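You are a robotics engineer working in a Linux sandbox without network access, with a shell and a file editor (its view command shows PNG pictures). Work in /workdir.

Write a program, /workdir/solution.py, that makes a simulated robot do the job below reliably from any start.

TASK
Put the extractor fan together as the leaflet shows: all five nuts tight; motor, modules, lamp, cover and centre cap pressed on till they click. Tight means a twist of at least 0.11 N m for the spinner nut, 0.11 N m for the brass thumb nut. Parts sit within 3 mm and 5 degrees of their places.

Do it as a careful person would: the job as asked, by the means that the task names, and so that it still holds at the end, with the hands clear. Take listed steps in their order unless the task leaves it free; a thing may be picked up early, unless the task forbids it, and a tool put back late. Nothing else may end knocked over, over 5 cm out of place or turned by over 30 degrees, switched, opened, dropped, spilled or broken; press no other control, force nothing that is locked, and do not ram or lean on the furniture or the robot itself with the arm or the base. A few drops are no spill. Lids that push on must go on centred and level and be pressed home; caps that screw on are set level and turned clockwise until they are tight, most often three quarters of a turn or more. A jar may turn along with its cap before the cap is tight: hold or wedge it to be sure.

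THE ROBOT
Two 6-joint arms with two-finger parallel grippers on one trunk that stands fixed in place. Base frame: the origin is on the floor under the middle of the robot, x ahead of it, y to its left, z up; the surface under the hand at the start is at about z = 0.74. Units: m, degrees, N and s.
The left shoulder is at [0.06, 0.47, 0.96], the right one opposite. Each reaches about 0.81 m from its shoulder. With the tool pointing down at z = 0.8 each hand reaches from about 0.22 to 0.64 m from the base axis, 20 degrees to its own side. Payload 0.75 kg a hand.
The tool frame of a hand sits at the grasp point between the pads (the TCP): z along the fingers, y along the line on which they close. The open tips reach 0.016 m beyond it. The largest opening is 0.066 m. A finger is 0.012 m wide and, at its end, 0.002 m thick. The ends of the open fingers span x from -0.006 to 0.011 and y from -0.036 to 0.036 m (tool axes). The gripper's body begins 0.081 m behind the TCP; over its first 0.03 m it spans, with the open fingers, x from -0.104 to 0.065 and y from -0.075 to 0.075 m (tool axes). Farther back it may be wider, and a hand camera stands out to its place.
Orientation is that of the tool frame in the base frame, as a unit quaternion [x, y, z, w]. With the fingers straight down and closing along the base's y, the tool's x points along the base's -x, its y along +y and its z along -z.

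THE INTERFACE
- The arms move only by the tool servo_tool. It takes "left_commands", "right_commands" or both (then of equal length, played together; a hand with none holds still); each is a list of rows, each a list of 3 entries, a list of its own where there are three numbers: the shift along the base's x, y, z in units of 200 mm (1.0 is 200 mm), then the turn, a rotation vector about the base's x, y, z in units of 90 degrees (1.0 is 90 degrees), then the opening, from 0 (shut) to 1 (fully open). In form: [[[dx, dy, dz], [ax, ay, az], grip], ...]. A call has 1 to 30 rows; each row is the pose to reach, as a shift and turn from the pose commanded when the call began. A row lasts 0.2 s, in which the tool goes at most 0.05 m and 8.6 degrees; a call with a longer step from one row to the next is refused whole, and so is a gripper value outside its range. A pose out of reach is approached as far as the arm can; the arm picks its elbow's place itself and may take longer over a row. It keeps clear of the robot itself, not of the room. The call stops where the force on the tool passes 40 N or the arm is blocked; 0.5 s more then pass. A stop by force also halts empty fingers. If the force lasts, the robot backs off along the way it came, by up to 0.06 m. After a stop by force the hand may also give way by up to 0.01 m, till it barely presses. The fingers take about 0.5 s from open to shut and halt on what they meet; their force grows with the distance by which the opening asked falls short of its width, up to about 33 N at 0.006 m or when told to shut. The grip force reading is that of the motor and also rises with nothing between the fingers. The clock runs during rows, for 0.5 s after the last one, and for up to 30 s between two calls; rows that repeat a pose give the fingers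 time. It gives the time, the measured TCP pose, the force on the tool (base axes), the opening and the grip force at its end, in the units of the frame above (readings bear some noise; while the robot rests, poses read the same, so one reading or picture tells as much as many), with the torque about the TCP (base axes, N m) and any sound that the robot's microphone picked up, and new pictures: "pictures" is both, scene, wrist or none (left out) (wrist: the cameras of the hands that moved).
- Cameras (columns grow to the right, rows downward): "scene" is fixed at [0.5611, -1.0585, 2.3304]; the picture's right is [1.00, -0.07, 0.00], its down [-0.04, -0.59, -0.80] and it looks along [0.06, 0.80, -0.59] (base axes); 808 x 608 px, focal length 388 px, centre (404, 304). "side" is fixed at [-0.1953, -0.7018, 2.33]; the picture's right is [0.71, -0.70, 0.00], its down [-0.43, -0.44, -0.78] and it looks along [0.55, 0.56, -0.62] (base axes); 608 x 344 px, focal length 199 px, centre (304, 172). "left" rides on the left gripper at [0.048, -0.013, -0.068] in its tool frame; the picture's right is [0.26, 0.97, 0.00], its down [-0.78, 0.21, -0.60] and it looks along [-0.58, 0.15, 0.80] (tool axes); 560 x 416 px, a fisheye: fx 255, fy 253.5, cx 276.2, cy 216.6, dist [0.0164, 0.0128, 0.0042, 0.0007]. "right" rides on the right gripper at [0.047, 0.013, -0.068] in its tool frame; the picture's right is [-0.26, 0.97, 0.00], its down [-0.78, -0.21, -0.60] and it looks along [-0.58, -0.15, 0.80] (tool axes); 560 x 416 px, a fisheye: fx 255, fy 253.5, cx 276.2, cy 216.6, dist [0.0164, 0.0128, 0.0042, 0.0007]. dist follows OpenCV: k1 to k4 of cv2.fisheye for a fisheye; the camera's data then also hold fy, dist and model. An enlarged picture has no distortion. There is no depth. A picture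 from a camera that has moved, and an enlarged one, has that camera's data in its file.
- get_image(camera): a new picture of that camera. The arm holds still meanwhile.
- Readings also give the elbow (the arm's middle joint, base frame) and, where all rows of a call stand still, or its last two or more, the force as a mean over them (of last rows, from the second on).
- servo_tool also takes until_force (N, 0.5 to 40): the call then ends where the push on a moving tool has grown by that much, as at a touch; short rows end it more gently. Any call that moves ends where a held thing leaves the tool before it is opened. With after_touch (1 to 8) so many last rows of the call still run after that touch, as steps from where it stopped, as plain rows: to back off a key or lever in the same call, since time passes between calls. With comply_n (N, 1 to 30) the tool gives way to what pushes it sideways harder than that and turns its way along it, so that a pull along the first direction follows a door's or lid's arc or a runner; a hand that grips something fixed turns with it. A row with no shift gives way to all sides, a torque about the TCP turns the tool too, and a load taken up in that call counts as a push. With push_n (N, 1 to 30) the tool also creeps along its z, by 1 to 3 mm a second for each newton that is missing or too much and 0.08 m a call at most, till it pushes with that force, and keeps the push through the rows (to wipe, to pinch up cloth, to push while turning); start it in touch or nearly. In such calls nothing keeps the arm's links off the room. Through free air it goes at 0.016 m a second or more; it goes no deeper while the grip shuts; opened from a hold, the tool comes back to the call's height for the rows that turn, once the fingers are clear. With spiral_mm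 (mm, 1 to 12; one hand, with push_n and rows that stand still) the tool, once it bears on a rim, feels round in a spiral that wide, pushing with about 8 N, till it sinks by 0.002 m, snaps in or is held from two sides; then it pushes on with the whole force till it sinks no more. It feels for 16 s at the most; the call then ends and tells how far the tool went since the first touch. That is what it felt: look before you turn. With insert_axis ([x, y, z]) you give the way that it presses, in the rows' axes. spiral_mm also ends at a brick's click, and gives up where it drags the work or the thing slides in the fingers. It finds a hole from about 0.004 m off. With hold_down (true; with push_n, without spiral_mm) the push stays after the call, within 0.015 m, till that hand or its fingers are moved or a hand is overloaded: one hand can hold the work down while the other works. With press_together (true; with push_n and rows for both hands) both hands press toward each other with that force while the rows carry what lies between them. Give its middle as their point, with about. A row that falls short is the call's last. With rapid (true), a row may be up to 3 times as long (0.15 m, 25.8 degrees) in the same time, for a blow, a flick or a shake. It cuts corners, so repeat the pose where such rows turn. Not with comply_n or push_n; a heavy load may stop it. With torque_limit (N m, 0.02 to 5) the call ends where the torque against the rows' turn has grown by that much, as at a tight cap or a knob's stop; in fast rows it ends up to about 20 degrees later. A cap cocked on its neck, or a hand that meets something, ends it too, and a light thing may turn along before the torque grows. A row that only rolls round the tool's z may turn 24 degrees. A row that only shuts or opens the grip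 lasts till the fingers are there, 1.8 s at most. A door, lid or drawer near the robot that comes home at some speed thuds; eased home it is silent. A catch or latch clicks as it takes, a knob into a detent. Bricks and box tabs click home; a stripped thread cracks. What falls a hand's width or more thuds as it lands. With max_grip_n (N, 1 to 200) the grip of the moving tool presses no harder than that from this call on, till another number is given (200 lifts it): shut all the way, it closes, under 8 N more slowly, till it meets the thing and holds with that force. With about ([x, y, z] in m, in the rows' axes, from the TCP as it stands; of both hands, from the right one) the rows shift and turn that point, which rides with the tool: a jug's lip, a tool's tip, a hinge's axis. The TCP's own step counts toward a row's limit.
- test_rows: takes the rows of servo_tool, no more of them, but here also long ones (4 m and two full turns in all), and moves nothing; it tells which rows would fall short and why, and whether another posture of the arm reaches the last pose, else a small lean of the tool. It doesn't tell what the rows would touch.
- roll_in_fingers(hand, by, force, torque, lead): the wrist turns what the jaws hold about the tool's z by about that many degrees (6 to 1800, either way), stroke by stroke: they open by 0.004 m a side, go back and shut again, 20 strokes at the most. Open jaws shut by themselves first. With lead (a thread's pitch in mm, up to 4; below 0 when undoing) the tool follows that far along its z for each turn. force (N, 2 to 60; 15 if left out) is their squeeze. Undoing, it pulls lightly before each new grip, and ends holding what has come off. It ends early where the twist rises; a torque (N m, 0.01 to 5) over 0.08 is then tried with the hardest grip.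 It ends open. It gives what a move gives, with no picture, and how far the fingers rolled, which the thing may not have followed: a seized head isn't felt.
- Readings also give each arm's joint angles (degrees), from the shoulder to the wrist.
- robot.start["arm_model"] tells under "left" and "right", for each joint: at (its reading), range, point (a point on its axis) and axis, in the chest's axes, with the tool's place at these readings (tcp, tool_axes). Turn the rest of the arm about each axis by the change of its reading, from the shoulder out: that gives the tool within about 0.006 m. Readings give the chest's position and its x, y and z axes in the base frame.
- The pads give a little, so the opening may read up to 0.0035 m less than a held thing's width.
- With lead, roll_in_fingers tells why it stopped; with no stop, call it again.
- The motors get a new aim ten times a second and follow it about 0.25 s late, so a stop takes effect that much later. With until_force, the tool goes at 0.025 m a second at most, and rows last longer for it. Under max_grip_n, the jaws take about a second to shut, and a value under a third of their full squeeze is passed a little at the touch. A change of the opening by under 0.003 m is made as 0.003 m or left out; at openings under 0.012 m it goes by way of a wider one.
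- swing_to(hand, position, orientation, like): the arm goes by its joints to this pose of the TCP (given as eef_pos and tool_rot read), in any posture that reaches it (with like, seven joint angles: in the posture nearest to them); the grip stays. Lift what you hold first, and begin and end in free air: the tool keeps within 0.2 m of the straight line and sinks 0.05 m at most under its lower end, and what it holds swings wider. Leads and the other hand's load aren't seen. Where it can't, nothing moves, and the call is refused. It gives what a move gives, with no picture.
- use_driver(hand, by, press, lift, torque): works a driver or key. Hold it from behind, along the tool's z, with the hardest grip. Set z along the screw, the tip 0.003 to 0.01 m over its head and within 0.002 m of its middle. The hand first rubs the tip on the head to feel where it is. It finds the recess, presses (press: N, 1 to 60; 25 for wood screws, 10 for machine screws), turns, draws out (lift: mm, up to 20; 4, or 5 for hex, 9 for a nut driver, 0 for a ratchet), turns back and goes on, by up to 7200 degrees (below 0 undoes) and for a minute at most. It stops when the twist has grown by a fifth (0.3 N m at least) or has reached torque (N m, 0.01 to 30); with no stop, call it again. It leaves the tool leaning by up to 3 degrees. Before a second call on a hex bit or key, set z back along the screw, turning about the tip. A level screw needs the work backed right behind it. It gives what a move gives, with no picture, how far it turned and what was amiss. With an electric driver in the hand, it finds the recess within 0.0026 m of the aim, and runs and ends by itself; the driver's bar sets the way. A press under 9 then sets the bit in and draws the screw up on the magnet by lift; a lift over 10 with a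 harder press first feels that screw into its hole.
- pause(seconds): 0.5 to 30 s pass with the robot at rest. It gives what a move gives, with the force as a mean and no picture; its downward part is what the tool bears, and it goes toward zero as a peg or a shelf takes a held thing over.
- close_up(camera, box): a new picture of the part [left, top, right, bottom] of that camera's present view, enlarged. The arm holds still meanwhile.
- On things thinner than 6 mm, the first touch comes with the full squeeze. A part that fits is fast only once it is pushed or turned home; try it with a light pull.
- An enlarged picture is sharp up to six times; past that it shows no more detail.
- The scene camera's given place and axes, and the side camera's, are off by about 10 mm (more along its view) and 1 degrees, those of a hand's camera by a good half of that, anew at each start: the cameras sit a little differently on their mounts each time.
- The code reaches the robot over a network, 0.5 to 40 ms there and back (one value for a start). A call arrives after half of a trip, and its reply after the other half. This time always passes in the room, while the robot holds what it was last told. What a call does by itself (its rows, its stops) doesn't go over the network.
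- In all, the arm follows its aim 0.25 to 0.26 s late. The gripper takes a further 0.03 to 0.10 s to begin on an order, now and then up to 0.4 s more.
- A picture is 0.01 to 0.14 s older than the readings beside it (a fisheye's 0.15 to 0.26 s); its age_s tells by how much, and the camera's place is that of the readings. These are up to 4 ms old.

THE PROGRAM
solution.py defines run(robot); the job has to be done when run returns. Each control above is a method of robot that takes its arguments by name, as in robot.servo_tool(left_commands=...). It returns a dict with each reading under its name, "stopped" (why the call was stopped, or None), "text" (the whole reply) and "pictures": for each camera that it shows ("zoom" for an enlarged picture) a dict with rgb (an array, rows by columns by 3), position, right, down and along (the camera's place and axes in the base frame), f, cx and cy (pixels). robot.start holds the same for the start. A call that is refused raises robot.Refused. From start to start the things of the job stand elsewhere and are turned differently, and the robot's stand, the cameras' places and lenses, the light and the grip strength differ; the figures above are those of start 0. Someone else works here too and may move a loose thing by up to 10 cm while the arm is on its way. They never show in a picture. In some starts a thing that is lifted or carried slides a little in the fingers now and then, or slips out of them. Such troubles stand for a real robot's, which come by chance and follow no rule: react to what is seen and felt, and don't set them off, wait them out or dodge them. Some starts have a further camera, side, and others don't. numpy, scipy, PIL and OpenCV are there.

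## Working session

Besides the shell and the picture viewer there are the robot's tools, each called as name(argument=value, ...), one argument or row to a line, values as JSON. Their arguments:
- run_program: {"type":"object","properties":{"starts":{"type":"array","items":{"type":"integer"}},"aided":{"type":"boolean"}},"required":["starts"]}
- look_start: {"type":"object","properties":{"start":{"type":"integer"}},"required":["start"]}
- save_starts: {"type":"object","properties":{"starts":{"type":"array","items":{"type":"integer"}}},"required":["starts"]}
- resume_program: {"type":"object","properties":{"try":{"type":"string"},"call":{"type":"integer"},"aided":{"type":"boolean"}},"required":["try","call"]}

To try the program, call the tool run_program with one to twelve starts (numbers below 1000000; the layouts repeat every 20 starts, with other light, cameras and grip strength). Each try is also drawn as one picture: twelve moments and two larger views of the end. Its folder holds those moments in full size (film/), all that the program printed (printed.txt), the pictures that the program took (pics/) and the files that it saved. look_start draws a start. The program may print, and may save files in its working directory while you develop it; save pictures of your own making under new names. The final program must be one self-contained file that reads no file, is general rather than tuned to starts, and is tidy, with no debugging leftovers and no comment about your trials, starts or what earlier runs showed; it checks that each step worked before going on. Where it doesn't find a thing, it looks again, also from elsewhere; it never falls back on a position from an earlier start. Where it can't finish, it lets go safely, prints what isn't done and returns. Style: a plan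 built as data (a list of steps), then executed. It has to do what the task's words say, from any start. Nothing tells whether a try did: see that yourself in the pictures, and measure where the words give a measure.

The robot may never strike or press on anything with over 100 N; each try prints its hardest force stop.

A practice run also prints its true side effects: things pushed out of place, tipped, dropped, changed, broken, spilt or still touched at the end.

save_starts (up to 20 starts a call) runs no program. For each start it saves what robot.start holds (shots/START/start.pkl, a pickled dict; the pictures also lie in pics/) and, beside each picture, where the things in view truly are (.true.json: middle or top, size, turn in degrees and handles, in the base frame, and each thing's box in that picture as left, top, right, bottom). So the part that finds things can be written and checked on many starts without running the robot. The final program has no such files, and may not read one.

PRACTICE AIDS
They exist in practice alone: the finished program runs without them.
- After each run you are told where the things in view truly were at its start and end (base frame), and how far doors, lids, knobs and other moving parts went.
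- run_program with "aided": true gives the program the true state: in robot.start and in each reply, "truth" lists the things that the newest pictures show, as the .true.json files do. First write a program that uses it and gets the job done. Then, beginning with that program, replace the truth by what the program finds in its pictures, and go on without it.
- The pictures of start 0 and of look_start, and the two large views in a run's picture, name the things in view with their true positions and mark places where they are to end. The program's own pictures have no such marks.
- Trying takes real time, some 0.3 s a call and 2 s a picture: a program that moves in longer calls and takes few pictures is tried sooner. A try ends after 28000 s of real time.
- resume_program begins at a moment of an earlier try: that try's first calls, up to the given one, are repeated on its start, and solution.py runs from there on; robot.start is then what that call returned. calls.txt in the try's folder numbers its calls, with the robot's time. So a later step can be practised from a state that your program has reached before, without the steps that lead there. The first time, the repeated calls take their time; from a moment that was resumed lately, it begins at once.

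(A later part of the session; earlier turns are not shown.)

run_program(
  starts=[21,23,25,26,27,29,32,33,36,37,38,39],
)

```text
start 21: the program ran to its end; ended at 1198 s after 807 calls; force stops 0; side effects: none; picture: runs/053_start21/film.png
truly, at the start (base frame, m): fan housing middle [0.419, -0.113, 0.779], turned 32.0 degrees; impeller middle [0.465, 0.184, 0.761], turned 58.0 degrees; fan grille middle [0.547, 0.34, 0.761], turned -3.0 degrees; fan motor middle [0.291, 0.211, 0.78], turned -81.0 degrees; spinner nut middle [0.39, 0.379, 0.758], turned 103.0 degrees; timer module middle [0.367, -0.504, 0.764], turned -173.0 degrees; humidity sensor middle [0.47, -0.445, 0.764], turned 123.0 degrees; pilot lamp middle [0.477, -0.359, 0.761], turned -156.0 degrees; terminal cover middle [0.543, -0.404, 0.767], turned 20.0 degrees; brass thumb nut middle [0.557, 0.126, 0.75], turned -66.0 degrees; brass thumb nut middle [0.311, 0.147, 0.755], turned -117.0 degrees; brass thumb nut middle [0.465, -0.52, 0.755], turned -113.0 degrees; brass thumb nut middle [0.293, -0.474, 0.755], turned 146.0 degrees; brass centre cap middle [0.372, -0.314, 0.756], turned -166.0 degrees; fan parts board middle [0.398, 0.258, 0.744], turned -90.0 degrees; fan fittings board middle [0.422, -0.414, 0.744], turned -86.0 degrees
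truly, at the end (base frame, m): fan housing middle [0.293, -0.006, 0.779], turned -90.0 degrees; impeller middle [0.295, 0.025, 0.789], turned 28.0 degrees; fan grille middle [0.293, 0.024, 0.816], turned -90.0 degrees; fan motor middle [0.293, 0.024, 0.778], turned -99.0 degrees; spinner nut middle [0.293, 0.024, 0.81], turned 145.0 degrees; humidity sensor middle [0.284, -0.082, 0.765], turned 179.0 degrees; pilot lamp middle [0.234, -0.081, 0.762], turned -96.0 degrees; terminal cover middle [0.312, -0.082, 0.768], turned 90.0 degrees; brass thumb nut middle [0.236, 0.083, 0.815], turned 58.0 degrees; brass thumb nut middle [0.352, 0.082, 0.815], turned -140.0 degrees; brass thumb nut middle [0.351, -0.034, 0.815], turned -65.0 degrees; brass thumb nut middle [0.235, -0.033, 0.815], turned -40.0 degrees; brass centre cap middle [0.293, 0.024, 0.83], turned -121.0 degrees; fan fittings board middle [0.422, -0.414, 0.744], turned -86.0 degrees; fan parts board middle [0.399, 0.26, 0.744], turned -91.0 degrees
thumb nut: the housing is not where it was; trying again
END 1198.0

start 23: the program ran to its end; ended at 1181 s after 786 calls; force stops 0; side effects: none; picture: runs/053_start23/film.png
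truly, at the start (base frame, m): fan housing middle [0.438, 0.001, 0.779], turned -74.0 degrees; impeller middle [0.442, 0.325, 0.761], turned 171.0 degrees; fan grille middle [0.578, 0.401, 0.761], turned -95.0 degrees; fan motor middle [0.338, 0.213, 0.78], turned 11.0 degrees; spinner nut middle [0.402, 0.452, 0.758], turned -137.0 degrees; timer module middle [0.468, -0.283, 0.764], turned 107.0 degrees; humidity sensor middle [0.304, -0.212, 0.764], turned 122.0 degrees; pilot lamp middle [0.289, -0.25, 0.761], turned 166.0 degrees; terminal cover middle [0.525, -0.46, 0.765], turned -129.0 degrees; brass thumb nut middle [0.322, 0.45, 0.755], turned 131.0 degrees; brass thumb nut middle [0.525, 0.213, 0.755], turned 90.0 degrees; brass thumb nut middle [0.554, -0.379, 0.755], turned -132.0 degrees; brass thumb nut middle [0.581, -0.218, 0.755], turned 108.0 degrees; brass centre cap middle [0.338, -0.357, 0.756], turned 31.0 degrees; fan fittings board middle [0.438, -0.315, 0.744], turned -86.0 degrees; fan parts board middle [0.447, 0.324, 0.744], turned -89.0 degrees
truly, at the end (base frame, m): fan housing middle [0.344, -0.024, 0.779], turned -84.0 degrees; impeller middle [0.341, 0.007, 0.789], turned 134.0 degrees; fan grille middle [0.342, 0.005, 0.816], turned -174.0 degrees; fan motor middle [0.341, 0.006, 0.778], turned 2.0 degrees; spinner nut middle [0.341, 0.006, 0.81], turned -85.0 degrees; timer module middle [0.394, -0.096, 0.765], turned 95.0 degrees; humidity sensor middle [0.344, -0.1, 0.765], turned 96.0 degrees; pilot lamp middle [0.294, -0.105, 0.762], turned -172.0 degrees; terminal cover middle [0.372, -0.098, 0.768], turned -84.0 degrees; brass thumb nut middle [0.278, 0.058, 0.815], turned -164.0 degrees; brass thumb nut middle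 [0.393, 0.069, 0.815], turned 64.0 degrees; brass thumb nut middle [0.289, -0.058, 0.815], turned 72.0 degrees; brass thumb nut middle [0.405, -0.046, 0.815], turned 116.0 degrees; brass centre cap middle [0.342, 0.005, 0.83], turned 68.0 degrees; fan parts board middle [0.447, 0.324, 0.744], turned -89.0 degrees; fan fittings board middle [0.438, -0.315, 0.744], turned -86.0 degrees
thumb nut: the thumb nut was not there to be gripped again; trying again
END 1181.3

start 25: the program ran to its end; ended at 1383 s after 953 calls; force stops 1, the hardest at 42 N; side effects: none; picture: runs/053_start25/film.png
truly, at the start (base frame, m): fan housing middle [0.432, -0.011, 0.779], turned -93.0 degrees; impeller middle [0.338, 0.331, 0.761], turned 51.0 degrees; fan grille middle [0.556, 0.401, 0.761], turned 148.0 degrees; fan motor middle [0.306, 0.229, 0.78], turned -139.0 degrees; spinner nut middle [0.422, 0.291, 0.758], turned 99.0 degrees; timer module middle [0.529, -0.403, 0.764], turned 12.0 degrees; humidity sensor middle [0.492, -0.199, 0.764], turned 152.0 degrees; pilot lamp middle [0.373, -0.413, 0.761], turned -166.0 degrees; terminal cover middle [0.427, -0.447, 0.767], turned -175.0 degrees; brass thumb nut middle [0.324, 0.448, 0.755], turned 148.0 degrees; brass thumb nut middle [0.416, 0.184, 0.755], turned 120.0 degrees; brass thumb nut middle [0.429, -0.207, 0.755], turned -93.0 degrees; brass thumb nut middle [0.531, -0.291, 0.755], turned -37.0 degrees; brass centre cap middle [0.316, -0.427, 0.756], turned 107.0 degrees; fan parts board middle [0.416, 0.317, 0.744], turned -97.0 degrees; fan fittings board middle [0.417, -0.329, 0.744], turned -92.0 degrees
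truly, at the end (base frame, m): fan housing middle [0.322, -0.007, 0.779], turned -96.0 degrees; impeller middle [0.326, 0.024, 0.789], turned 24.0 degrees; fan grille middle [0.326, 0.023, 0.816], turned 84.0 degrees; fan motor middle [0.325, 0.023, 0.778], turned -146.0 degrees; spinner nut middle [0.325, 0.023, 0.81], turned 139.0 degrees; timer module middle [0.357, -0.086, 0.765], turned 85.0 degrees; humidity sensor middle [0.307, -0.082, 0.765], turned 174.0 degrees; pilot lamp middle [0.257, -0.077, 0.762], turned -115.0 degrees; terminal cover middle [0.335, -0.084, 0.768], turned 85.0 degrees; brass thumb nut middle [0.273, 0.086, 0.815], turned 144.0 degrees; brass thumb nut middle [0.389, 0.075, 0.815], turned 178.0 degrees; brass thumb nut middle [0.377, -0.04, 0.815], turned -72.0 degrees; brass thumb nut middle [0.262, -0.029, 0.815], turned 112.0 degrees; brass centre cap middle [0.326, 0.023, 0.83], turned 87.0 degrees; fan fittings board middle [0.417, -0.329, 0.744], turned -92.0 degrees; fan parts board middle [0.416, 0.317, 0.744], turned -97.0 degrees
impeller: the impeller did not go in; trying again
terminal cover: the housing is not where it was; trying again
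terminal cover: the right hand stopped: stopped in row 2 (right hand): the force on the tool passed its limit at 42 N (the readings are from after the stop); the commanded pose is now the measured one; trying again
thumb nut: no hand can take the thumb nut; trying again
thumb nut: no hand can take the thumb nut; trying again
END 1383.5

start 26: the program ran to its end; ended at 1300 s after 875 calls; force stops 1, the hardest at 40 N; side effects: none; picture: runs/053_start26/film.png
truly, at the start (base frame, m): fan housing middle [0.441, -0.007, 0.779], turned -56.0 degrees; impeller middle [0.351, 0.366, 0.761], turned -97.0 degrees; fan grille middle [0.497, 0.34, 0.761], turned -97.0 degrees; fan motor middle [0.305, 0.214, 0.78], turned 40.0 degrees; spinner nut middle [0.48, 0.448, 0.749], turned 143.0 degrees; timer module middle [0.334, -0.288, 0.764], turned 149.0 degrees; humidity sensor middle [0.365, -0.491, 0.751], turned -2.0 degrees; pilot lamp middle [0.434, -0.174, 0.752], turned 10.0 degrees; terminal cover middle [0.513, -0.357, 0.767], turned -43.0 degrees; brass thumb nut middle [0.41, 0.242, 0.755], turned -1.0 degrees; brass thumb nut middle [0.374, 0.25, 0.755], turned -10.0 degrees; brass thumb nut middle [0.366, -0.386, 0.755], turned -27.0 degrees; brass thumb nut middle [0.388, -0.277, 0.755], turned 86.0 degrees; brass centre cap middle [0.4, -0.33, 0.756], turned 74.0 degrees; fan parts board middle [0.424, 0.304, 0.744], turned -97.0 degrees; fan fittings board middle [0.418, -0.327, 0.744], turned -90.0 degrees
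truly, at the end (base frame, m): fan housing middle [0.309, -0.019, 0.779], turned -89.0 degrees; impeller middle [0.307, 0.01, 0.789], turned -138.0 degrees; fan grille middle [0.308, 0.01, 0.816], turned -178.0 degrees; fan motor middle [0.308, 0.011, 0.778], turned 28.0 degrees; spinner nut middle [0.308, 0.011, 0.81], turned 115.0 degrees; timer module middle [0.353, -0.094, 0.765], turned -88.0 degrees; humidity sensor middle [0.303, -0.095, 0.765], turned -88.0 degrees; pilot lamp middle [0.253, -0.096, 0.762], turned 28.0 degrees; terminal cover middle [0.331, -0.094, 0.768], turned -89.0 degrees; brass thumb nut middle [0.249, 0.067, 0.815], turned 36.0 degrees; brass thumb nut middle [0.365, 0.07, 0.815], turned 18.0 degrees; brass thumb nut middle [0.368, -0.045, 0.815], turned 6.0 degrees; brass thumb nut middle [0.252, -0.048, 0.815], turned -51.0 degrees; brass centre cap middle [0.308, 0.01, 0.83], turned 122.0 degrees; fan fittings board middle [0.418, -0.327, 0.744], turned -90.0 degrees; fan parts board middle [0.424, 0.304, 0.744], turned -97.0 degrees
terminal cover: the right hand stopped: stopped in row 2 (right hand): the force on the tool passed its limit at 40 N (the readings are from after the stop); the commanded pose is now the measured one; trying again
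END 1300.2

start 27: the program ran to its end; ended at 1428 s after 911 calls; force stops 0; side effects: none; picture: runs/053_start27/film.png
truly, at the start (base frame, m): fan housing middle [0.412, -0.016, 0.779], turned 144.0 degrees; impeller middle [0.353, 0.45, 0.761], turned 97.0 degrees; fan grille middle [0.548, 0.349, 0.761], turned 15.0 degrees; fan motor middle [0.31, 0.234, 0.78], turned -123.0 degrees; spinner nut middle [0.46, 0.238, 0.758], turned -3.0 degrees; timer module middle [0.581, -0.293, 0.764], turned 145.0 degrees; humidity sensor middle [0.404, -0.239, 0.764], turned 10.0 degrees; pilot lamp middle [0.457, -0.302, 0.761], turned 95.0 degrees; terminal cover middle [0.381, -0.386, 0.767], turned 161.0 degrees; brass thumb nut middle [0.32, 0.33, 0.755], turned -26.0 degrees; brass thumb nut middle [0.425, 0.355, 0.755], turned 65.0 degrees; brass thumb nut middle [0.446, -0.377, 0.755], turned -68.0 degrees; brass thumb nut middle [0.456, -0.464, 0.75], turned 70.0 degrees; brass centre cap middle [0.56, -0.199, 0.756], turned -95.0 degrees; fan fittings board middle [0.429, -0.315, 0.744], turned -98.0 degrees; fan parts board middle [0.429, 0.337, 0.744], turned -100.0 degrees
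truly, at the end (base frame, m): fan housing middle [0.348, -0.028, 0.779], turned -92.0 degrees; impeller middle [0.35, 0.002, 0.789], turned 27.0 degrees; fan grille middle [0.348, 0.001, 0.816], turned -2.0 degrees; fan motor middle [0.349, 0.002, 0.778], turned -140.0 degrees; spinner nut middle [0.349, 0.002, 0.81], turned 52.0 degrees; timer module middle [0.388, -0.106, 0.765], turned 89.0 degrees; humidity sensor middle [0.338, -0.104, 0.765], turned -2.0 degrees; pilot lamp middle [0.288, -0.102, 0.762], turned 153.0 degrees; terminal cover middle [0.366, -0.105, 0.768], turned -92.0 degrees; brass thumb nut middle [0.293, 0.061, 0.815], turned -37.0 degrees; brass thumb nut middle [0.409, 0.058, 0.815], turned -129.0 degrees; brass thumb nut middle [0.289, -0.054, 0.815], turned -169.0 degrees; brass thumb nut middle [0.405, -0.058, 0.815], turned -73.0 degrees; brass centre cap middle [0.348, 0.001, 0.83], turned -67.0 degrees; fan parts board middle [0.429, 0.337, 0.744], turned -100.0 degrees; fan fittings board middle [0.429, -0.315, 0.744], turned -98.0 degrees
thumb nut: the left hand stopped: stopped in row 8 (left hand): the held thing left the tool; the commanded pose is now the measured one; trying again
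thumb nut: the thumb nut was not straight in the fingers; trying again
thumb nut: the thumb nut was not there to be gripped again; trying again
thumb nut: the housing is not where it was; trying again
END 1427.5

start 29: the program ran to its end; ended at 1235 s after 838 calls; force stops 0; side effects: none; picture: runs/053_start29/film.png
truly, at the start (base frame, m): fan housing middle [0.505, 0.037, 0.779], turned -95.0 degrees; impeller middle [0.427, 0.428, 0.761], turned 6.0 degrees; fan grille middle [0.618, 0.362, 0.761], turned -32.0 degrees; fan motor middle [0.429, 0.208, 0.776], turned -109.0 degrees; spinner nut middle [0.542, 0.205, 0.749], turned -95.0 degrees; timer module middle [0.318, -0.391, 0.764], turned 139.0 degrees; humidity sensor middle [0.519, -0.315, 0.764], turned -170.0 degrees; pilot lamp middle [0.375, -0.343, 0.761], turned -171.0 degrees; terminal cover middle [0.586, -0.286, 0.767], turned 1.0 degrees; brass thumb nut middle [0.492, 0.233, 0.755], turned -9.0 degrees; brass thumb nut middle [0.426, 0.336, 0.755], turned 89.0 degrees; brass thumb nut middle [0.361, -0.215, 0.755], turned -9.0 degrees; brass thumb nut middle [0.361, -0.41, 0.75], turned -8.0 degrees; brass centre cap middle [0.431, -0.144, 0.756], turned 4.0 degrees; fan fittings board middle [0.458, -0.274, 0.744], turned -95.0 degrees; fan parts board middle [0.471, 0.362, 0.744], turned -92.0 degrees
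truly, at the end (base frame, m): fan housing middle [0.334, 0.003, 0.779], turned -87.0 degrees; impeller middle [0.333, 0.032, 0.789], turned -58.0 degrees; fan grille middle [0.332, 0.032, 0.816], turned -87.0 degrees; fan motor middle [0.332, 0.033, 0.778], turned -120.0 degrees; spinner nut middle [0.332, 0.033, 0.81], turned 49.0 degrees; timer module middle [0.38, -0.07, 0.765], turned 93.0 degrees; humidity sensor middle [0.33, -0.073, 0.765], turned -86.0 degrees; pilot lamp middle [0.28, -0.076, 0.762], turned -124.0 degrees; terminal cover middle [0.358, -0.072, 0.768], turned 93.0 degrees; brass thumb nut middle [0.387, 0.094, 0.815], turned -31.0 degrees; brass thumb nut middle [0.271, 0.087, 0.815], turned 54.0 degrees; brass thumb nut middle [0.393, -0.022, 0.815], turned -17.0 degrees; brass thumb nut middle [0.278, -0.028, 0.815], turned -145.0 degrees; brass centre cap middle [0.332, 0.032, 0.83], turned 24.0 degrees; fan parts board middle [0.471, 0.362, 0.744], turned -92.0 degrees; fan fittings board middle [0.458, -0.274, 0.744], turned -95.0 degrees
END 1234.8

start 32: the program ran to its end; ended at 832 s after 509 calls; force stops 0; side effects: none; picture: runs/053_start32/film.png
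truly, at the start (base frame, m): fan housing middle [0.437, -0.012, 0.779], turned -113.0 degrees; impeller middle [0.359, 0.344, 0.761], turned 157.0 degrees; fan grille middle [0.573, 0.366, 0.761], turned -27.0 degrees; fan motor middle [0.36, 0.23, 0.78], turned 15.0 degrees; spinner nut middle [0.31, 0.179, 0.758], turned -71.0 degrees; timer module middle [0.484, -0.198, 0.764], turned -59.0 degrees; humidity sensor middle [0.531, -0.255, 0.764], turned 34.0 degrees; pilot lamp middle [0.494, -0.452, 0.761], turned 133.0 degrees; terminal cover middle [0.329, -0.302, 0.767], turned 170.0 degrees; brass thumb nut middle [0.528, 0.158, 0.755], turned 149.0 degrees; brass thumb nut middle [0.391, 0.435, 0.755], turned 78.0 degrees; brass thumb nut middle [0.568, -0.211, 0.755], turned 64.0 degrees; brass thumb nut middle [0.383, -0.208, 0.755], turned -2.0 degrees; brass centre cap middle [0.387, -0.46, 0.752], turned 82.0 degrees; fan parts board middle [0.426, 0.297, 0.744], turned -96.0 degrees; fan fittings board middle [0.428, -0.318, 0.744], turned -93.0 degrees
truly, at the end (base frame, m): fan housing middle [0.316, 0.008, 0.779], turned -131.0 degrees; impeller middle [0.336, 0.032, 0.789], turned 72.0 degrees; fan grille middle [0.336, 0.03, 0.816], turned -41.0 degrees; fan motor middle [0.336, 0.031, 0.778], turned -42.0 degrees; spinner nut middle [0.336, 0.031, 0.81], turned -88.0 degrees; timer module middle [0.298, -0.077, 0.765], turned 49.0 degrees; pilot lamp middle [0.222, -0.012, 0.762], turned -88.0 degrees; terminal cover middle [0.282, -0.063, 0.768], turned -131.0 degrees; brass thumb nut middle [0.528, 0.158, 0.755], turned 149.0 degrees; brass thumb nut middle [0.391, 0.435, 0.755], turned 78.0 degrees; brass thumb nut middle [0.383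, -0.208, 0.755], turned -2.0 degrees; brass centre cap middle [0.387, -0.46, 0.752], turned 82.0 degrees; fan leaflet middle [0.757, -0.025, 0.873], turned -95.0 degrees; fan parts board middle [0.426, 0.297, 0.744], turned -96.0 degrees; fan fittings board middle [0.428, -0.318, 0.744], turned -93.0 degrees
spinner nut: the housing is not where it was; trying again
thumb nut: no hand can take the thumb nut; trying again
thumb nut: no hand can take the thumb nut; trying again
thumb nut: the left hand missed its hold; trying again
thumb nut: no hand can take the thumb nut; trying again
thumb nut: the left hand missed its hold; trying again
thumb nut: the left hand missed its hold; trying again
thumb nut: the left hand missed its hold; trying again
ABORT
END 831.6

start 33: the program ran to its end; ended at 1279 s after 871 calls; force stops 1, the hardest at 40 N; side effects: none; picture: runs/053_start33/film.png
truly, at the start (base frame, m): fan housing middle [0.442, -0.018, 0.779], turned -104.0 degrees; impeller middle [0.337, 0.275, 0.761], turned -96.0 degrees; fan grille middle [0.548, 0.353, 0.761], turned 103.0 degrees; fan motor middle [0.322, 0.176, 0.78], turned -171.0 degrees; spinner nut middle [0.408, 0.359, 0.758], turned -70.0 degrees; timer module middle [0.304, -0.348, 0.764], turned 28.0 degrees; humidity sensor middle [0.551, -0.202, 0.764], turned 101.0 degrees; pilot lamp middle [0.482, -0.294, 0.761], turned -129.0 degrees; terminal cover middle [0.564, -0.343, 0.767], turned -125.0 degrees; brass thumb nut middle [0.546, 0.237, 0.755], turned 92.0 degrees; brass thumb nut middle [0.467, 0.176, 0.755], turned -84.0 degrees; brass thumb nut middle [0.315, -0.43, 0.755], turned -100.0 degrees; brass thumb nut middle [0.386, -0.289,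 0.755], turned 46.0 degrees; brass centre cap middle [0.535, -0.436, 0.756], turned -19.0 degrees; fan parts board middle [0.438, 0.279, 0.744], turned -89.0 degrees; fan fittings board middle [0.419, -0.333, 0.744], turned -87.0 degrees
truly, at the end (base frame, m): fan housing middle [0.313, -0.019, 0.779], turned -87.0 degrees; impeller middle [0.311, 0.009, 0.789], turned -128.0 degrees; fan grille middle [0.312, 0.01, 0.816], turned 93.0 degrees; fan motor middle [0.311, 0.011, 0.778], turned 176.0 degrees; spinner nut middle [0.311, 0.011, 0.81], turned 23.0 degrees; pilot lamp middle [0.258, -0.098, 0.762], turned -120.0 degrees; terminal cover middle [0.336, -0.094, 0.768], turned -88.0 degrees; brass thumb nut middle [0.251, 0.066, 0.815], turned 55.0 degrees; brass thumb nut middle [0.367, 0.071, 0.815], turned -103.0 degrees; brass thumb nut middle [0.372, -0.045, 0.815], turned -63.0 degrees; brass thumb nut middle [0.256, -0.05, 0.815], turned 145.0 degrees; brass centre cap middle [0.312, 0.01, 0.83], turned 44.0 degrees; fan fittings board middle [0.419, -0.333, 0.744], turned -87.0 degrees; fan parts board middle [0.439, 0.279, 0.744], turned -89.0 degrees
terminal cover: the right hand stopped: stopped in row 2 (right hand): the force on the tool passed its limit at 40 N (the readings are from after the stop); the commanded pose is now the measured one; trying again
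END 1278.7

start 36: the program ran to its end; ended at 705 s after 417 calls; force stops 0; side effects: none; picture: runs/053_start36/film.png
truly, at the start (base frame, m): fan housing middle [0.399, 0.012, 0.779], turned -5.0 degrees; impeller middle [0.325, 0.331, 0.761], turned 70.0 degrees; fan grille middle [0.53, 0.5, 0.761], turned 25.0 degrees; fan motor middle [0.467, 0.313, 0.78], turned 165.0 degrees; spinner nut middle [0.533, 0.272, 0.758], turned -61.0 degrees; timer module middle [0.49, -0.292, 0.764], turned 169.0 degrees; humidity sensor middle [0.479, -0.121, 0.751], turned -125.0 degrees; pilot lamp middle [0.535, -0.227, 0.761], turned -126.0 degrees; terminal cover middle [0.321, -0.412, 0.767], turned -129.0 degrees; brass thumb nut middle [0.442, 0.207, 0.746], turned 32.0 degrees; brass thumb nut middle [0.412, 0.434, 0.755], turned -27.0 degrees; brass thumb nut middle [0.415, -0.346, 0.755], turned -53.0 degrees; brass thumb nut middle [0.529, -0.34, 0.755], turned 29.0 degrees; brass centre cap middle [0.352, -0.31, 0.756], turned -89.0 degrees; fan parts board middle [0.383, 0.397, 0.744], turned -88.0 degrees; fan fittings board middle [0.389, -0.282, 0.744], turned -89.0 degrees
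truly, at the end (base frame, m): fan housing middle [0.318, 0.01, 0.779], turned 176.0 degrees; impeller middle [0.349, 0.009, 0.789], turned 29.0 degrees; fan grille middle [0.53, 0.5, 0.761], turned 25.0 degrees; fan motor middle [0.348, 0.008, 0.778], turned 116.0 degrees; spinner nut middle [0.348, 0.008, 0.81], turned 2.0 degrees; timer module middle [0.239, -0.026, 0.765], turned 176.0 degrees; humidity sensor middle [0.243, 0.024, 0.765], turned -4.0 degrees; pilot lamp middle [0.247, 0.074, 0.762], turned -41.0 degrees; terminal cover middle [0.321, -0.412, 0.767], turned -129.0 degrees; brass thumb nut middle [0.442, 0.207, 0.746], turned 32.0 degrees; brass thumb nut middle [0.412, 0.434, 0.755], turned -27.0 degrees; brass thumb nut middle [0.415, -0.346, 0.755], turned -53.0 degrees; brass thumb nut middle [0.529, -0.34, 0.755], turned 29.0 degrees; brass centre cap middle [0.353, -0.31, 0.756], turned -89.0 degrees; fan leaflet middle [0.689, 0.11, 0.873], turned -91.0 degrees; fan parts board middle [0.383, 0.397, 0.744], turned -88.0 degrees
terminal cover: no hand can take the terminal cover; trying again
terminal cover: no hand can take the terminal cover; trying again
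terminal cover: no hand can take the terminal cover; trying again
terminal cover: no hand can take the terminal cover; trying again
terminal cover: no hand can take the terminal cover; trying again
terminal cover: no hand can take the terminal cover; trying again
terminal cover: no hand can take the terminal cover; trying again
terminal cover: no hand can take the terminal cover; trying again
ABORT
END 704.5

start 37: the program ran to its end; ended at 2135 s after 1391 calls; force stops 0; side effects: none; picture: runs/053_start37/film.png
truly, at the start (base frame, m): fan housing middle [0.413, 0.119, 0.779], turned -101.0 degrees; impeller middle [0.326, 0.523, 0.761], turned -122.0 degrees; fan grille middle [0.499, 0.464, 0.761], turned -68.0 degrees; fan motor middle [0.274, 0.333, 0.78], turned -47.0 degrees; spinner nut middle [0.343, 0.32, 0.758], turned -60.0 degrees; timer module middle [0.292, -0.108, 0.764], turned 18.0 degrees; humidity sensor middle [0.327, -0.208, 0.764], turned 121.0 degrees; pilot lamp middle [0.502, -0.147, 0.761], turned 149.0 degrees; terminal cover middle [0.408, -0.354, 0.767], turned 61.0 degrees; brass thumb nut middle [0.386, 0.356, 0.755], turned -9.0 degrees; brass thumb nut middle [0.482, 0.342, 0.755], turned -130.0 degrees; brass thumb nut middle [0.473, -0.278, 0.755], turned -115.0 degrees; brass thumb nut middle [0.416, -0.076, 0.75], turned 36.0 degrees; brass centre cap middle [0.36, -0.141, 0.756], turned -149.0 degrees; fan parts board middle [0.362, 0.423, 0.744], turned -93.0 degrees; fan fittings board middle [0.373, -0.222, 0.744], turned -88.0 degrees
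truly, at the end (base frame, m): fan housing middle [0.293, 0.022, 0.779], turned -163.0 degrees; impeller middle [0.32, 0.03, 0.789], turned 173.0 degrees; fan grille middle [0.499, 0.464, 0.761], turned -68.0 degrees; fan motor middle [0.322, 0.031, 0.778], turned -75.0 degrees; spinner nut middle [0.322, 0.031, 0.81], turned 56.0 degrees; timer module middle [0.232, -0.04, 0.765], turned 16.0 degrees; humidity sensor middle [0.218, 0.008, 0.765], turned -163.0 degrees; pilot lamp middle [0.204, 0.056, 0.762], turned -75.0 degrees; terminal cover middle [0.284, -0.181, 0.767], turned 90.0 degrees; brass thumb nut middle [0.386, 0.356, 0.755], turned -9.0 degrees; brass thumb nut middle [0.482, 0.342, 0.755], turned -130.0 degrees; brass thumb nut middle [0.474, -0.277, 0.755], turned -115.0 degrees; brass thumb nut middle [0.416, -0.075, 0.75], turned 35.0 degrees; brass centre cap middle [0.361, -0.14, 0.756], turned -149.0 degrees; fan fittings board middle [0.374, -0.221, 0.744], turned -88.0 degrees; fan parts board middle [0.362, 0.423, 0.744], turned -93.0 degrees
terminal cover: the terminal cover could not be taken; trying again
terminal cover: the terminal cover could not be taken; trying again
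terminal cover: the terminal cover could not be taken; trying again
terminal cover: the terminal cover could not be taken; trying again
terminal cover: the terminal cover could not be taken; trying again
terminal cover: the terminal cover could not be taken; trying again
terminal cover: the terminal cover could not be taken; trying again
terminal cover: the terminal cover could not be taken; trying again
ABORT
END 2134.9

start 38: the program ran to its end; ended at 1248 s after 741 calls; force stops 0; side effects: none; picture: runs/053_start38/film.png
truly, at the start (base frame, m): fan housing middle [0.427, 0.021, 0.779], turned 159.0 degrees; impeller middle [0.419, 0.207, 0.758], turned -80.0 degrees; fan grille middle [0.506, 0.419, 0.761], turned 77.0 degrees; fan motor middle [0.561, 0.21, 0.776], turned -170.0 degrees; spinner nut middle [0.299, 0.491, 0.758], turned 51.0 degrees; timer module middle [0.387, -0.185, 0.764], turned 158.0 degrees; humidity sensor middle [0.353, -0.309, 0.764], turned -125.0 degrees; terminal cover middle [0.504, -0.294, 0.767], turned -56.0 degrees; brass thumb nut middle [0.329, 0.259, 0.755], turned 20.0 degrees; brass thumb nut middle [0.365, 0.431, 0.755], turned -136.0 degrees; brass thumb nut middle [0.593, -0.188, 0.75], turned -98.0 degrees; brass thumb nut middle [0.401, -0.281, 0.755], turned 23.0 degrees; brass centre cap middle [0.353, -0.41, 0.756], turned -129.0 degrees; fan parts board middle [0.424, 0.36, 0.744], turned -90.0 degrees; fan fittings board middle [0.425, -0.29, 0.744], turned -91.0 degrees; fan leaflet middle [0.734, 0.126, 0.873], turned -86.0 degrees
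truly, at the end (base frame, m): fan housing middle [0.261, -0.106, 0.784], turned -86.0 degrees; impeller middle [0.258, -0.076, 0.792], turned -99.0 degrees; fan grille middle [0.259, -0.075, 0.819], turned 4.0 degrees; fan motor middle [0.258, -0.076, 0.781], turned 84.0 degrees; spinner nut middle [0.258, -0.075, 0.813], turned -126.0 degrees; timer module middle [0.308, -0.179, 0.772], turned 94.0 degrees; pilot lamp middle [0.208, -0.186, 0.769], turned 169.0 degrees; terminal cover middle [0.286, -0.18, 0.776], turned -86.0 degrees; brass thumb nut middle [0.312, -0.012, 0.816], turned -1.0 degrees; brass thumb nut middle [0.196, -0.021, 0.816], turned -146.0 degrees; brass thumb nut middle [0.593, -0.188, 0.75], turned -98.0 degrees; brass centre cap middle [0.37, -0.46, 0.756], turned -118.0 degrees; fan parts board middle [0.424, 0.36, 0.744], turned -90.0 degrees; fan fittings board middle [0.419, -0.329, 0.744], turned -80.0 degrees
thumb nut: the left hand missed its hold; trying again
thumb nut: the left hand missed its hold; trying again
thumb nut: the left hand missed its hold; trying again
thumb nut: the left hand stopped: stopped in row 5 (left hand): the held thing left the tool; the commanded pose is now the measured one; trying again
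thumb nut: the left hand stopped: stopped in row 21 (left hand): the held thing left the tool; the commanded pose is now the measured one; trying again
thumb nut: the housing is not where it was; trying again
thumb nut: the housing is not where it was; trying again
thumb nut: the housing is not where it was; trying again
ABORT
END 1247.8

start 39: the program ran to its end; ended at 1209 s after 798 calls; force stops 0; side effects: none; picture: runs/053_start39/film.png
truly, at the start (base frame, m): fan housing middle [0.418, 0.013, 0.779], turned -166.0 degrees; impeller middle [0.345, 0.45, 0.761], turned 112.0 degrees; fan grille middle [0.532, 0.427, 0.761], turned -10.0 degrees; fan motor middle [0.553, 0.157, 0.775], turned 91.0 degrees; spinner nut middle [0.327, 0.27, 0.758], turned -17.0 degrees; timer module middle [0.441, -0.234, 0.764], turned -161.0 degrees; humidity sensor middle [0.475, -0.353, 0.764], turned 145.0 degrees; pilot lamp middle [0.303, -0.458, 0.761], turned -105.0 degrees; terminal cover middle [0.539, -0.44, 0.767], turned 176.0 degrees; brass thumb nut middle [0.302, 0.36, 0.755], turned -77.0 degrees; brass thumb nut middle [0.534, 0.246, 0.755], turned 81.0 degrees; brass thumb nut middle [0.3, -0.343, 0.755], turned 158.0 degrees; brass thumb nut middle [0.566, -0.247, 0.755], turned -16.0 degrees; brass centre cap middle [0.355, -0.333, 0.756], turned 88.0 degrees; fan fittings board middle [0.427, -0.357, 0.744], turned -96.0 degrees; fan parts board middle [0.424, 0.33, 0.744], turned -97.0 degrees
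truly, at the end (base frame, m): fan housing middle [0.314, 0.002, 0.779], turned -86.0 degrees; impeller middle [0.312, 0.033, 0.789], turned 75.0 degrees; fan grille middle [0.311, 0.032, 0.816], turned -86.0 degrees; fan motor middle [0.312, 0.032, 0.778], turned -27.0 degrees; spinner nut middle [0.312, 0.032, 0.81], turned -167.0 degrees; timer module middle [0.361, -0.071, 0.765], turned -85.0 degrees; humidity sensor middle [0.311, -0.074, 0.765], turned 94.0 degrees; pilot lamp middle [0.262, -0.078, 0.762], turned -130.0 degrees; terminal cover middle [0.339, -0.072, 0.768], turned 95.0 degrees; brass thumb nut middle [0.365, 0.094, 0.815], turned -135.0 degrees; brass thumb nut middle [0.25, 0.086, 0.815], turned 91.0 degrees; brass thumb nut middle [0.374, -0.022, 0.815], turned -139.0 degrees; brass thumb nut middle [0.258, -0.03, 0.815], turned -97.0 degrees; brass centre cap middle [0.311, 0.032, 0.83], turned 123.0 degrees; fan fittings board middle [0.427, -0.357, 0.744], turned -96.0 degrees; fan parts board middle [0.424, 0.33, 0.744], turned -97.0 degrees
END 1208.7
```

```bash
cd /workdir; awk '/== 6/,/== 7/' runs/053_start32/log.txt | cut -c1-200;  awk '/== 9/,/== 10/' runs/053_start32/log.txt | cut -c1-160 | grep -v centre; grep "part " runs/053_start32/log.txt | head -13; awk '/== 15/,0' runs/053_start32/log.txt | cut -c1-200 | head -70
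```

```text
  76  164 == 6 bring the housing within reach (real 340 s, cpu 46)
  78  170   housing 0.69 [-0.3 -0.3 -0. ] [ 0.   0.  -0.1]
  83  176    settle True [ 0.9 -0.   0.5] F 3.1 n 4
  84  177   grab miss [0.9 1.  0.7] w 3.5
  89  189   housing 0.68 [ 1.3 -1.1  0. ] [-0.  -0.   6.1]
  89  189   dragged right [436.4 -18.5 740. ] L0 h-113 -> [331.4 -18.5 740. ] L0 h-93 got [335.6 -23.1 740. ] L0 h-88 hold [20.1 13.5 62.2] pitch 20
  89  189 ## done: bring the housing within reach
  89  189 == 7 press the motor in (real 369 s, cpu 49)
 153  268 == 9 tighten the spinner nut (real 480 s, cpu 54)
 153  268   hold left pitch 0 lean 0 w 24.0  0.1s
 155  271   loose spinner nut 0.61 (other way 0.34) [312.7 173.8 749.4] L1 h0 moved [-0.8 -0.   1.5]
 155  271   hold left pitch 0 lean 0 w 24.0  0.1s
 158  276    settle True [ 0.8 -0.6 -0.4] F 5.0 n 2
 159  277   grab miss [ 0.7 -0.3 -0.3] w 22.2
 161  280   housing 0.61 [-0.4  0.6 -0.1] [ 0.  -0.   0.1]
 161  280   held 0.59 [ 0.3 -0.1 19.7] L0.3 slid [-0.3 -0.1 -0.1] [-0.  -0.3  0. ] w 22.2
 166  286    settle True [-0.3  0.2  0.9] F 1.2 n 4
 171  290    descend [-0.3  0.3 -6.2] F 11.9/11.5 n 5
 171  290   inserted [-0.  -0.4  6.2] L0 h0
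 173  295    roll None 159 [-0.2 -0.4  5.3] F 8.9 M 0.04 w 22.2
 177  300   housing 0.65 [-0.3  3.2  0. ] [-0.  -0.   6.1]
 181  308    roll None 159 [-5.  -2.1  3.5] F 10.7 M 0.08 w 22.3
 186  314   housing 0.65 [-3.2  0.3 -0. ] [ 0.  -0.   1.6]
 191  323    roll None 159 [-3.2 -1.8  0.6] F 7.2 M -0.03 w 22.3
 197  331   housing 0.65 [-2.1 -0.3 -0. ] [ 0.  -0.  -1.4]
 201  338    roll None 159 [-1.8 -0.   3.3] F -0.5 M -0.03 w 22.7
 207  346   housing 0.66 [-1.4  0.7  0. ] [-0.  0. -0.]
 211  352    roll None 159 [-2.9 -0.2  1.8] F 1.2 M 0.06 w 22.9
 215  358   housing 0.65 [-2.3  0.6 -0. ] [-0.  -0.  -0.3]
 220  367    roll None 160 [-4.6  0.5  0. ] F 2.7 M 0.05 w 23.0
 225  373   housing 0.61 [-3.2 -1.8 -0. ] [-0.   0.  -6.2]
 230  383    > servo_tool  stopped in row 15 (left hand): the torque grew by the amount asked; the commanded pose is now the measured one
 231  384    roll the torque grew 152 [-4.3  0.3  0.1] F -4.0 M 0.01 w 22.4
 236  390   housing 0.37 [-3.9  3.2  0. ] [0.  0.  3.9]
 240  395    > servo_tool  stopped in row 3 (left hand): the torque grew by the amount asked; the commanded pose is now the measured one
 241  396    roll the torque grew -146 [-5.  -0.2  0.7] F -4.5 M 0.0 w 22.7
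 244  398   housing 0.35 [-5.6 -4.3  0.1] [ 0.   0.  -9.1]
 244  398 ## spinner nut: the housing is not where it was; trying again
 248  407   housing 0.27 [-5.7  4.3  0. ] [0.  0.  8.9]
 248  407   search housing 0.68 [315.4   2.6 740.1] L0 h-132
 250  414   housing 0.64 [-0.1  0.6  0.1] [0.2 0.1 0.1]
 250  414   seated 0.67 [-0.1  0.   0.3] L0 h0
 255  423    settle True [-0.4 -0.6  0.6] F 3.2 n 3
 257  424   housing 0.66 [-0.6  3.6 -0.3] [-0.1  0.   6.8]
 261  428    > servo_tool  stopped in row 3 (left hand): the torque grew by the amount asked; the commanded pose is now the measured one
 262  429    roll the torque grew -151 [-2.6 -2.8 -0.8] F 0.6 M 0.11 w 22.4
 265  432   housing 0.59 [ 0.1 -3.2  0.2] [ 0.   0.  -6.1]
 265  432   seated 0.66 [-0. -0. -0.] L1 h-0
 265  432 ## done: tighten the spinner nut
 265  432 == 10 press the lamp in (real 768 s, cpu 65)
  76  164   part motor [363.7 217.5 736.6] L0 h-0
  76  164   part impeller [364.6 337.1 748. ] L0 h12
  76  164   part spinner nut [313.5 173.8 747.8] L0 h0
  76  164   part lamp [ 493.9 -461.7  740.1] L0 h-0
  76  164   part humidity sensor [ 528.8 -261.3  748.7] L0 h33
  76  164   part timer [ 482.8 -203.3  747.8] L0 h121
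  76  164   part terminal cover [ 323.  -307.4  748.1] L4 h169
  76  164   part grille [578.4 357.3 749.6] L0 h62
  76  164   part thumb nut [ 382.1 -214.   748.1] L0 h-0
  76  164   part thumb nut [ 566.7 -217.6  748.9] L0 h-0
  76  164   part thumb nut [401.  428.9 742.2] L0 h-0
  76  164   part thumb nut [532.6 148.4 740.5] L0 h-0
  76  164   part centre cap [ 383.1 -462.9  745.2] L25 h-4
 402  616 == 15 tighten thumb nut 1 (real 1067 s, cpu 73)
 402  616 ## thumb nut: no hand can take the thumb nut; trying again
 406  623   scores thumb 0.57
 406  623   part thumb nut [399.1 428.7 740.6] L0 h0
 406  623 ## thumb nut: no hand can take the thumb nut; trying again
 408  625   scores thumb 0.43
 410  629   scores thumb 0.43
 412  633   scores thumb 0.43
 414  638   scores thumb 0.43
 416  642   scores thumb 0.43
 418  645   scores thumb 0.43
 420  649   scores thumb 0.49
 422  655   scores thumb 0.49
 422  655   part thumb nut [698.2 124.4 784.4] L0 h-0
 422  655   hold left pitch 44 lean 44 w 20.0 relay [339.5 200.  749.3] L0 h-132 0.3s
 424  660   loose thumb nut 0.41 (other way 0.34) [692.8 124.1 785.2] L3 h-13 moved [-5.4  0.   0.7]
 424  660   hold left pitch 44 lean 44 w 20.0 relay [339.5 200.  749.3] L0 h-132 0.9s
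 429  667    settle True [-0.2 -0.4 -0.8] F 4.9 n 4
 432  671 ## thumb nut: the left hand missed its hold; trying again
 434  674   hold left pitch 44 lean 44 w 20.0 relay [379.5 200.  749.3] L0 h18 1.0s
 436  681   loose thumb nut 0.37 (other way 0.36) [707.5 122.  785.1] L96 h86 moved [ 8.7 -2.  -6.7]
 439  690   loose thumb nut 0.37 (other way 0.31) [695.4 123.  785.1] L7 h-0 moved [-5.4  0.5  6.5]
 439  690   hold left pitch 52 lean 46 w 20.0 relay [339.5 200.  749.3] L0 h-42 0.5s
 441  694   loose thumb nut 0.40 (other way 0.35) [695.3 125.  782.9] L9 h-1 moved [-1.6  2.5 -2.2]
 441  694   hold left pitch 36 lean 44 w 20.0 relay [339.5 200.  749.3] L0 h72 0.9s
 443  702   loose thumb nut 0.36 (other way 0.35) [695.3 123.3 784.3] L83 h-93 moved [ 6.7 -2.5 -3.9]
 443  702 ## thumb nut: no hand can take the thumb nut; trying again
 447  707   scores thumb 0.00
 449  712   scores thumb 0.52
 451  716   scores thumb 0.52
 453  723   scores thumb 0.52
 455  728   scores thumb 0.52
 457  734   scores thumb 0.52
 459  738   scores thumb 0.52
 459  738   part thumb nut [699.1 125.8 803. ] L90 h-102
 461  743   loose thumb nut 0.35 (other way 0.35) [691.3 124.6 799.4] L80 h-101 moved [-7.7 -1.4 -2.6]
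 461  743   hold left pitch 36 lean 44 w 20.0 relay [399.5 120.  740.3] L0 h-0 1.6s
 464  752   loose thumb nut 0.37 (other way 0.26) [704.4 124.4 801.8] L78 h-99 moved [13.1 -0.3  2.6]
 464  752   hold left pitch 28 lean 50 w 20.0 relay [339.5 200.  749.3] L0 h-60 1.5s
 470  761    settle True [-0.4 -0.2  0.1] F 5.6 n 5
 473  765 ## thumb nut: the left hand missed its hold; trying again
 477  769   loose thumb nut 0.39 (other way 0.40) [699.4 123.7 804.9] L85 h-97 moved [-5.2 -1.   2.4]
 477  769   hold left pitch 36 lean 54 w 20.0 relay [359.5 200.  749.3] L0 h90 1.5s
 480  779   loose thumb nut 0.39 (other way 0.34) [700.2 120.  787.3] L72 h-102 moved [  1.1  -3.2 -16.1]
 480  779   hold left pitch 36 lean 45 w 20.0 relay [339.5 200.  749.3] L0 h-126 1.6s
 482  784   loose thumb nut 0.41 (other way 0.26) [698.  123.8 789.6] L60 h-102 moved [-1.7  3.7  3.4]
 482  784   hold left pitch 28 lean 47 w 20.0 relay [359.5 200.  749.3] L0 h-114 2.4s
 484  788   loose thumb nut 0.41 (other way 0.25) [696.2 126.1 789.4] L58 h-99 moved [-1.7  2.1 -0. ]
 484  788   hold left pitch 0 lean 58 w 20.0  2.2s
 486  797   loose thumb nut 0.47 (other way 0.30) [698.5 125.4 787.1] L60 h-114 moved [ 2.6  0.6 -2.5]
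 486  797   hold left pitch 20 lean 56 w 20.0 relay [339.5 200.  749.3] L0 h-48 1.1s
 491  804    settle True [ 0.1 -1.  -0.7] F 6.2 n 4
 494  808 ## thumb nut: the left hand missed its hold; trying again
 498  813   loose thumb nut 0.42 (other way 0.29) [703.2 119.2 784.5] L52 h-120 moved [ 5.3 -5.8 -1.9]
 498  813   hold left pitch 20 lean 55 w 20.0 relay [399.5 120.  740.3] L0 h90 0.6s
 501  821   loose thumb nut 0.38 (other way 0.31) [703.2 119.7 784.3] L51 h-119 moved [ 0.1  0.2 -0.1]
 501  821   hold left pitch 20 lean 53 w 20.0 relay [339.5 200.  749.3] L0 h-150 0.5s
 506  828    settle True [0.2 0.1 0.3] F 7.1 n 4
 509  832 ## thumb nut: the left hand missed its hold; trying again
 509  832 ABORT
 509  832 END real 1333
```

```bash
cd /workdir; for s in 36 37; do grep "dragged\|==" runs/053_start$s/log.txt | cut -c1-200;  awk '/== 13/,0' runs/053_start$s/log.txt | cut -c1-200 | head -34; done
```

```text
   2    2 == 0 calibrate the left arm (real 1 s, cpu 1)
  22   39 == 1 find the leaflet (real 57 s, cpu 6)
  25   46 == 2 find the left board (real 68 s, cpu 6)
  27   50 == 3 calibrate the right arm (real 74 s, cpu 6)
  47   87 == 4 find the right board (real 139 s, cpu 11)
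  49   91 == 5 find the parts (real 146 s, cpu 12)
  73  155 == 6 bring the housing within reach (real 329 s, cpu 46)
  87  192   dragged left [392.6   4.  740. ] L0 h-6 -> [317.6 -11.  740. ] L0 h-176 got [331.1 -11.7 740. ] L0 h-165 hold [-41.2 -50.5  62.8] pitch 10
  99  215   dragged right [331.1 -11.7 740. ] L0 h-165 -> [316.1 -11.7 740. ] L0 h-175 got [319.4 -14.2 740.1] L0 h179 hold [21.6  0.  63. ] pitch 0
  99  215 == 7 press the motor in (real 402 s, cpu 50)
 135  264 == 8 put the impeller on (real 467 s, cpu 53)
 172  307 == 9 tighten the spinner nut (real 522 s, cpu 56)
 258  436 == 10 press the lamp in (real 767 s, cpu 60)
 290  480 == 11 press the humidity sensor in (real 836 s, cpu 63)
 347  572 == 12 press the timer in (real 962 s, cpu 72)
 370  603 == 13 press the cover on (real 1014 s, cpu 73)
 370  603 == 13 press the cover on (real 1014 s, cpu 73)
 370  603   hold left pitch 10 lean 15 w 42.0 relay [281.8 160.  740. ] L0 h-30 2.8s
 374  620   loose terminal cover 0.25 (other way 0.00) [630.2 290.6 770.6] L1 h178 moved [ 10.6   2.9 -12.5]
 376  625   scores termi 0.63
 376  625   part terminal cover [619.1 290.9 830.7] L0 h88
 376  625   hold left pitch 20 lean 20 w 42.0 relay [281.8 160.  740. ] L0 h-90 2.7s
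 378  632   loose terminal cover 0.59 (other way 0.00) [637.4 293.5 770.6] L6 h99 moved [ 18.6   0.8 -60.2]
 378  632 ## terminal cover: no hand can take the terminal cover; trying again
 382  637   scores termi 0.63
 382  637   part terminal cover [610.1 261.2 756.6] L0 h178
 382  637 ## terminal cover: no hand can take the terminal cover; trying again
 384  639   scores termi 0.62
 384  639   part terminal cover [620.6 288.  817.3] L3 h93
 384  639   hold left pitch 10 lean 11 w 42.0 relay [281.8 160.  740. ] L0 h-120 1.9s
 387  650   loose terminal cover 0.29 (other way 0.00) [633.6 276.9 786.4] L2 h178 moved [ 12.8 -10.5 -30.8]
 389  654   scores termi 0.64
 389  654   part terminal cover [614.2 260.4 740.4] L8 h-2
 389  654 ## terminal cover: no hand can take the terminal cover; trying again
 391  657   scores termi 0.45
 393  661   scores termi 0.47
 395  664   scores termi 0.57
 395  664   part terminal cover [607.8 122.4 761.4] L3 h-2
 395  664 ## terminal cover: no hand can take the terminal cover; trying again
 397  667   scores termi 0.46
 399  671   scores termi 0.47
 401  674   scores termi 0.61
 401  674   part terminal cover [607.9  88.9 807.1] L2 h178
 401  674 ## terminal cover: no hand can take the terminal cover; trying again
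 403  677   scores termi 0.47
 405  680   scores termi 0.55
 407  683   scores termi 0.71
 407  683   part terminal cover [610.8 147.1 800.5] L2 h178
 407  683 ## terminal cover: no hand can take the terminal cover; trying again
 409  687   scores termi 0.52
   2    2 == 0 calibrate the left arm (real 1 s, cpu 1)
  22   39 == 1 find the leaflet (real 71 s, cpu 6)
  25   47 == 2 find the left board (real 81 s, cpu 6)
  27   50 == 3 calibrate the right arm (real 89 s, cpu 7)
  47   89 == 4 find the right board (real 166 s, cpu 12)
  49   93 == 5 find the parts (real 172 s, cpu 12)
  62  130 == 6 bring the housing within reach (real 297 s, cpu 37)
  73  159   dragged left [415.2 119.3 740. ] L0 h-101 -> [280.2  29.3 740. ] L0 h-91 got [285.7  30.9 740. ] L0 h-96 hold [21.6  0.  63. ] pitch 0
  85  179   dragged left [285.7  30.9 740. ] L0 h-96 -> [285.7  30.9 740. ] L0 h-86 got [285.7  30.9 740. ] L0 h-91 hold [21.6  0.  63. ] pitch 0
  97  199   dragged left [285.7  30.9 740. ] L0 h-91 -> [285.7  30.9 740. ] L0 h-81 got [285.8  31.5 740. ] L0 h-87 hold [21.6  0.  63. ] pitch 0
 109  221   dragged left [285.8  31.5 740. ] L0 h-87 -> [300.8  16.5 740. ] L0 h-177 got [300.7  20.1 740. ] L0 h-170 hold [21.6 -0.  63. ] pitch 0
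 109  221 == 7 press the motor in (real 419 s, cpu 45)
 136  255 == 8 put the impeller on (real 463 s, cpu 47)
 166  293 == 9 tighten the spinner nut (real 519 s, cpu 50)
 255  424 == 10 press the lamp in (real 770 s, cpu 54)
 283  465 == 11 press the humidity sensor in (real 837 s, cpu 56)
 309  499 == 12 press the timer in (real 889 s, cpu 57)
 329  529 == 13 press the cover on (real 940 s, cpu 59)
 329  529 == 13 press the cover on (real 940 s, cpu 59)
 329  529   hold right pitch 0 lean 4 w 42.0 relay [ 286.2 -180.   749. ] L0 h90 3.0s
 331  536   loose terminal cover 0.68 (other way 0.00) [ 411.5 -354.3  750. ] L1 h61 moved [ 0.2 -0.5 -1. ]
 331  536   hold right pitch 0 lean 0 w 42.0 relay [ 286.2 -180.   749. ] L0 h90 2.6s
 335  544    settle True [ 0.7  0.2 -0.2] F 4.8 n 3
 336  545   grab miss [ 0.4 -0.   0.2] w 41.3
 341  553    descend [ 1.6  0.2 -1.2] F 18.6/10.5 n 3
 344  556   hold right pitch 0 lean 0 w 42.0 relay [ 286.2 -180.   749. ] L0 h90 3.2s
 346  560   loose terminal cover 0.72 (other way 0.00) [ 285.4 -180.8  750.1] L2 h90 moved [ 0.3 -0.2  1.1]
 346  560   hold right pitch 0 lean 2 w 42.0 relay [ 286.2 -180.   749. ] L0 h90 3.7s
 350  568    settle True [ 0.2 -0.5 -0.3] F 3.5 n 3
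 351  570   grab miss [-0.2 -0.8 -0.1] w 41.3
 356  576    descend [ 0.7 -0.1 -1.4] F 11.5/10.6 n 3
 358  578   hold right pitch 0 lean 0 w 42.0 relay [ 286.2 -180.   749. ] L0 h90 3.3s
 360  583   loose terminal cover 0.73 (other way 0.00) [ 286.1 -180.5  750. ] L1 h90 moved [ 0.3 -0.2  1. ]
 360  583   hold right pitch 0 lean 0 w 42.0 relay [ 286.2 -180.   749. ] L0 h90 3.0s
 365  591    settle True [ 0.   0.4 -0.5] F 4.4 n 4
 366  593   grab miss [-0.3 -0.1 -0.4] w 41.3
 371  599    descend [-0.3  1.2 -1. ] F 11.3/10.2 n 3
 373  602   hold right pitch 0 lean 0 w 42.0 relay [ 286.2 -180.   749. ] L0 h90 3.3s
 375  606   loose terminal cover 0.75 (other way 0.00) [ 286.4 -181.2  749.5] L0 h90 moved [-0.1 -0.1  0.5]
 375  606   hold right pitch 0 lean 0 w 42.0 relay [ 286.2 -180.   749. ] L0 h90 3.6s
 380  614    settle True [ 0.1 -0.2 -1. ] F 5.2 n 4
 381  616   grab miss [ 0.1 -0.1 -0.9] w 41.3
 387  623    descend [ 0.7  0.3 -0.8] F 13.7/10.9 n 4
 389  625   hold right pitch 0 lean 0 w 42.0 relay [ 286.2 -180.   749. ] L0 h90 3.5s
 391  629   loose terminal cover 0.74 (other way 0.00) [ 285.7 -180.4  749.7] L0 h90 moved [-0.  -0.1  0.7]
 391  629   hold right pitch 0 lean 0 w 42.0 relay [ 286.2 -180.   749. ] L0 h90 3.2s
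 394  636    settle True [ 0.6  0.7 -0.6] F 5.1 n 2
 395  637   grab miss [ 0.4  0.2 -0.5] w 41.3
 400  644    descend [ 0.1 -0.7 -0.8] F 12.0/10.5 n 3
 402  646   hold right pitch 0 lean 0 w 42.0 relay [ 286.2 -180.   749. ] L0 h90 2.8s
 404  650   loose terminal cover 0.75 (other way 0.00) [ 286.5 -179.5  749.5] L0 h90 moved [ 0.3 -0.3  0.5]
 404  650   hold right pitch 0 lean 0 w 42.0 relay [ 286.2 -180.   749. ] L0 h90 2.7s
```

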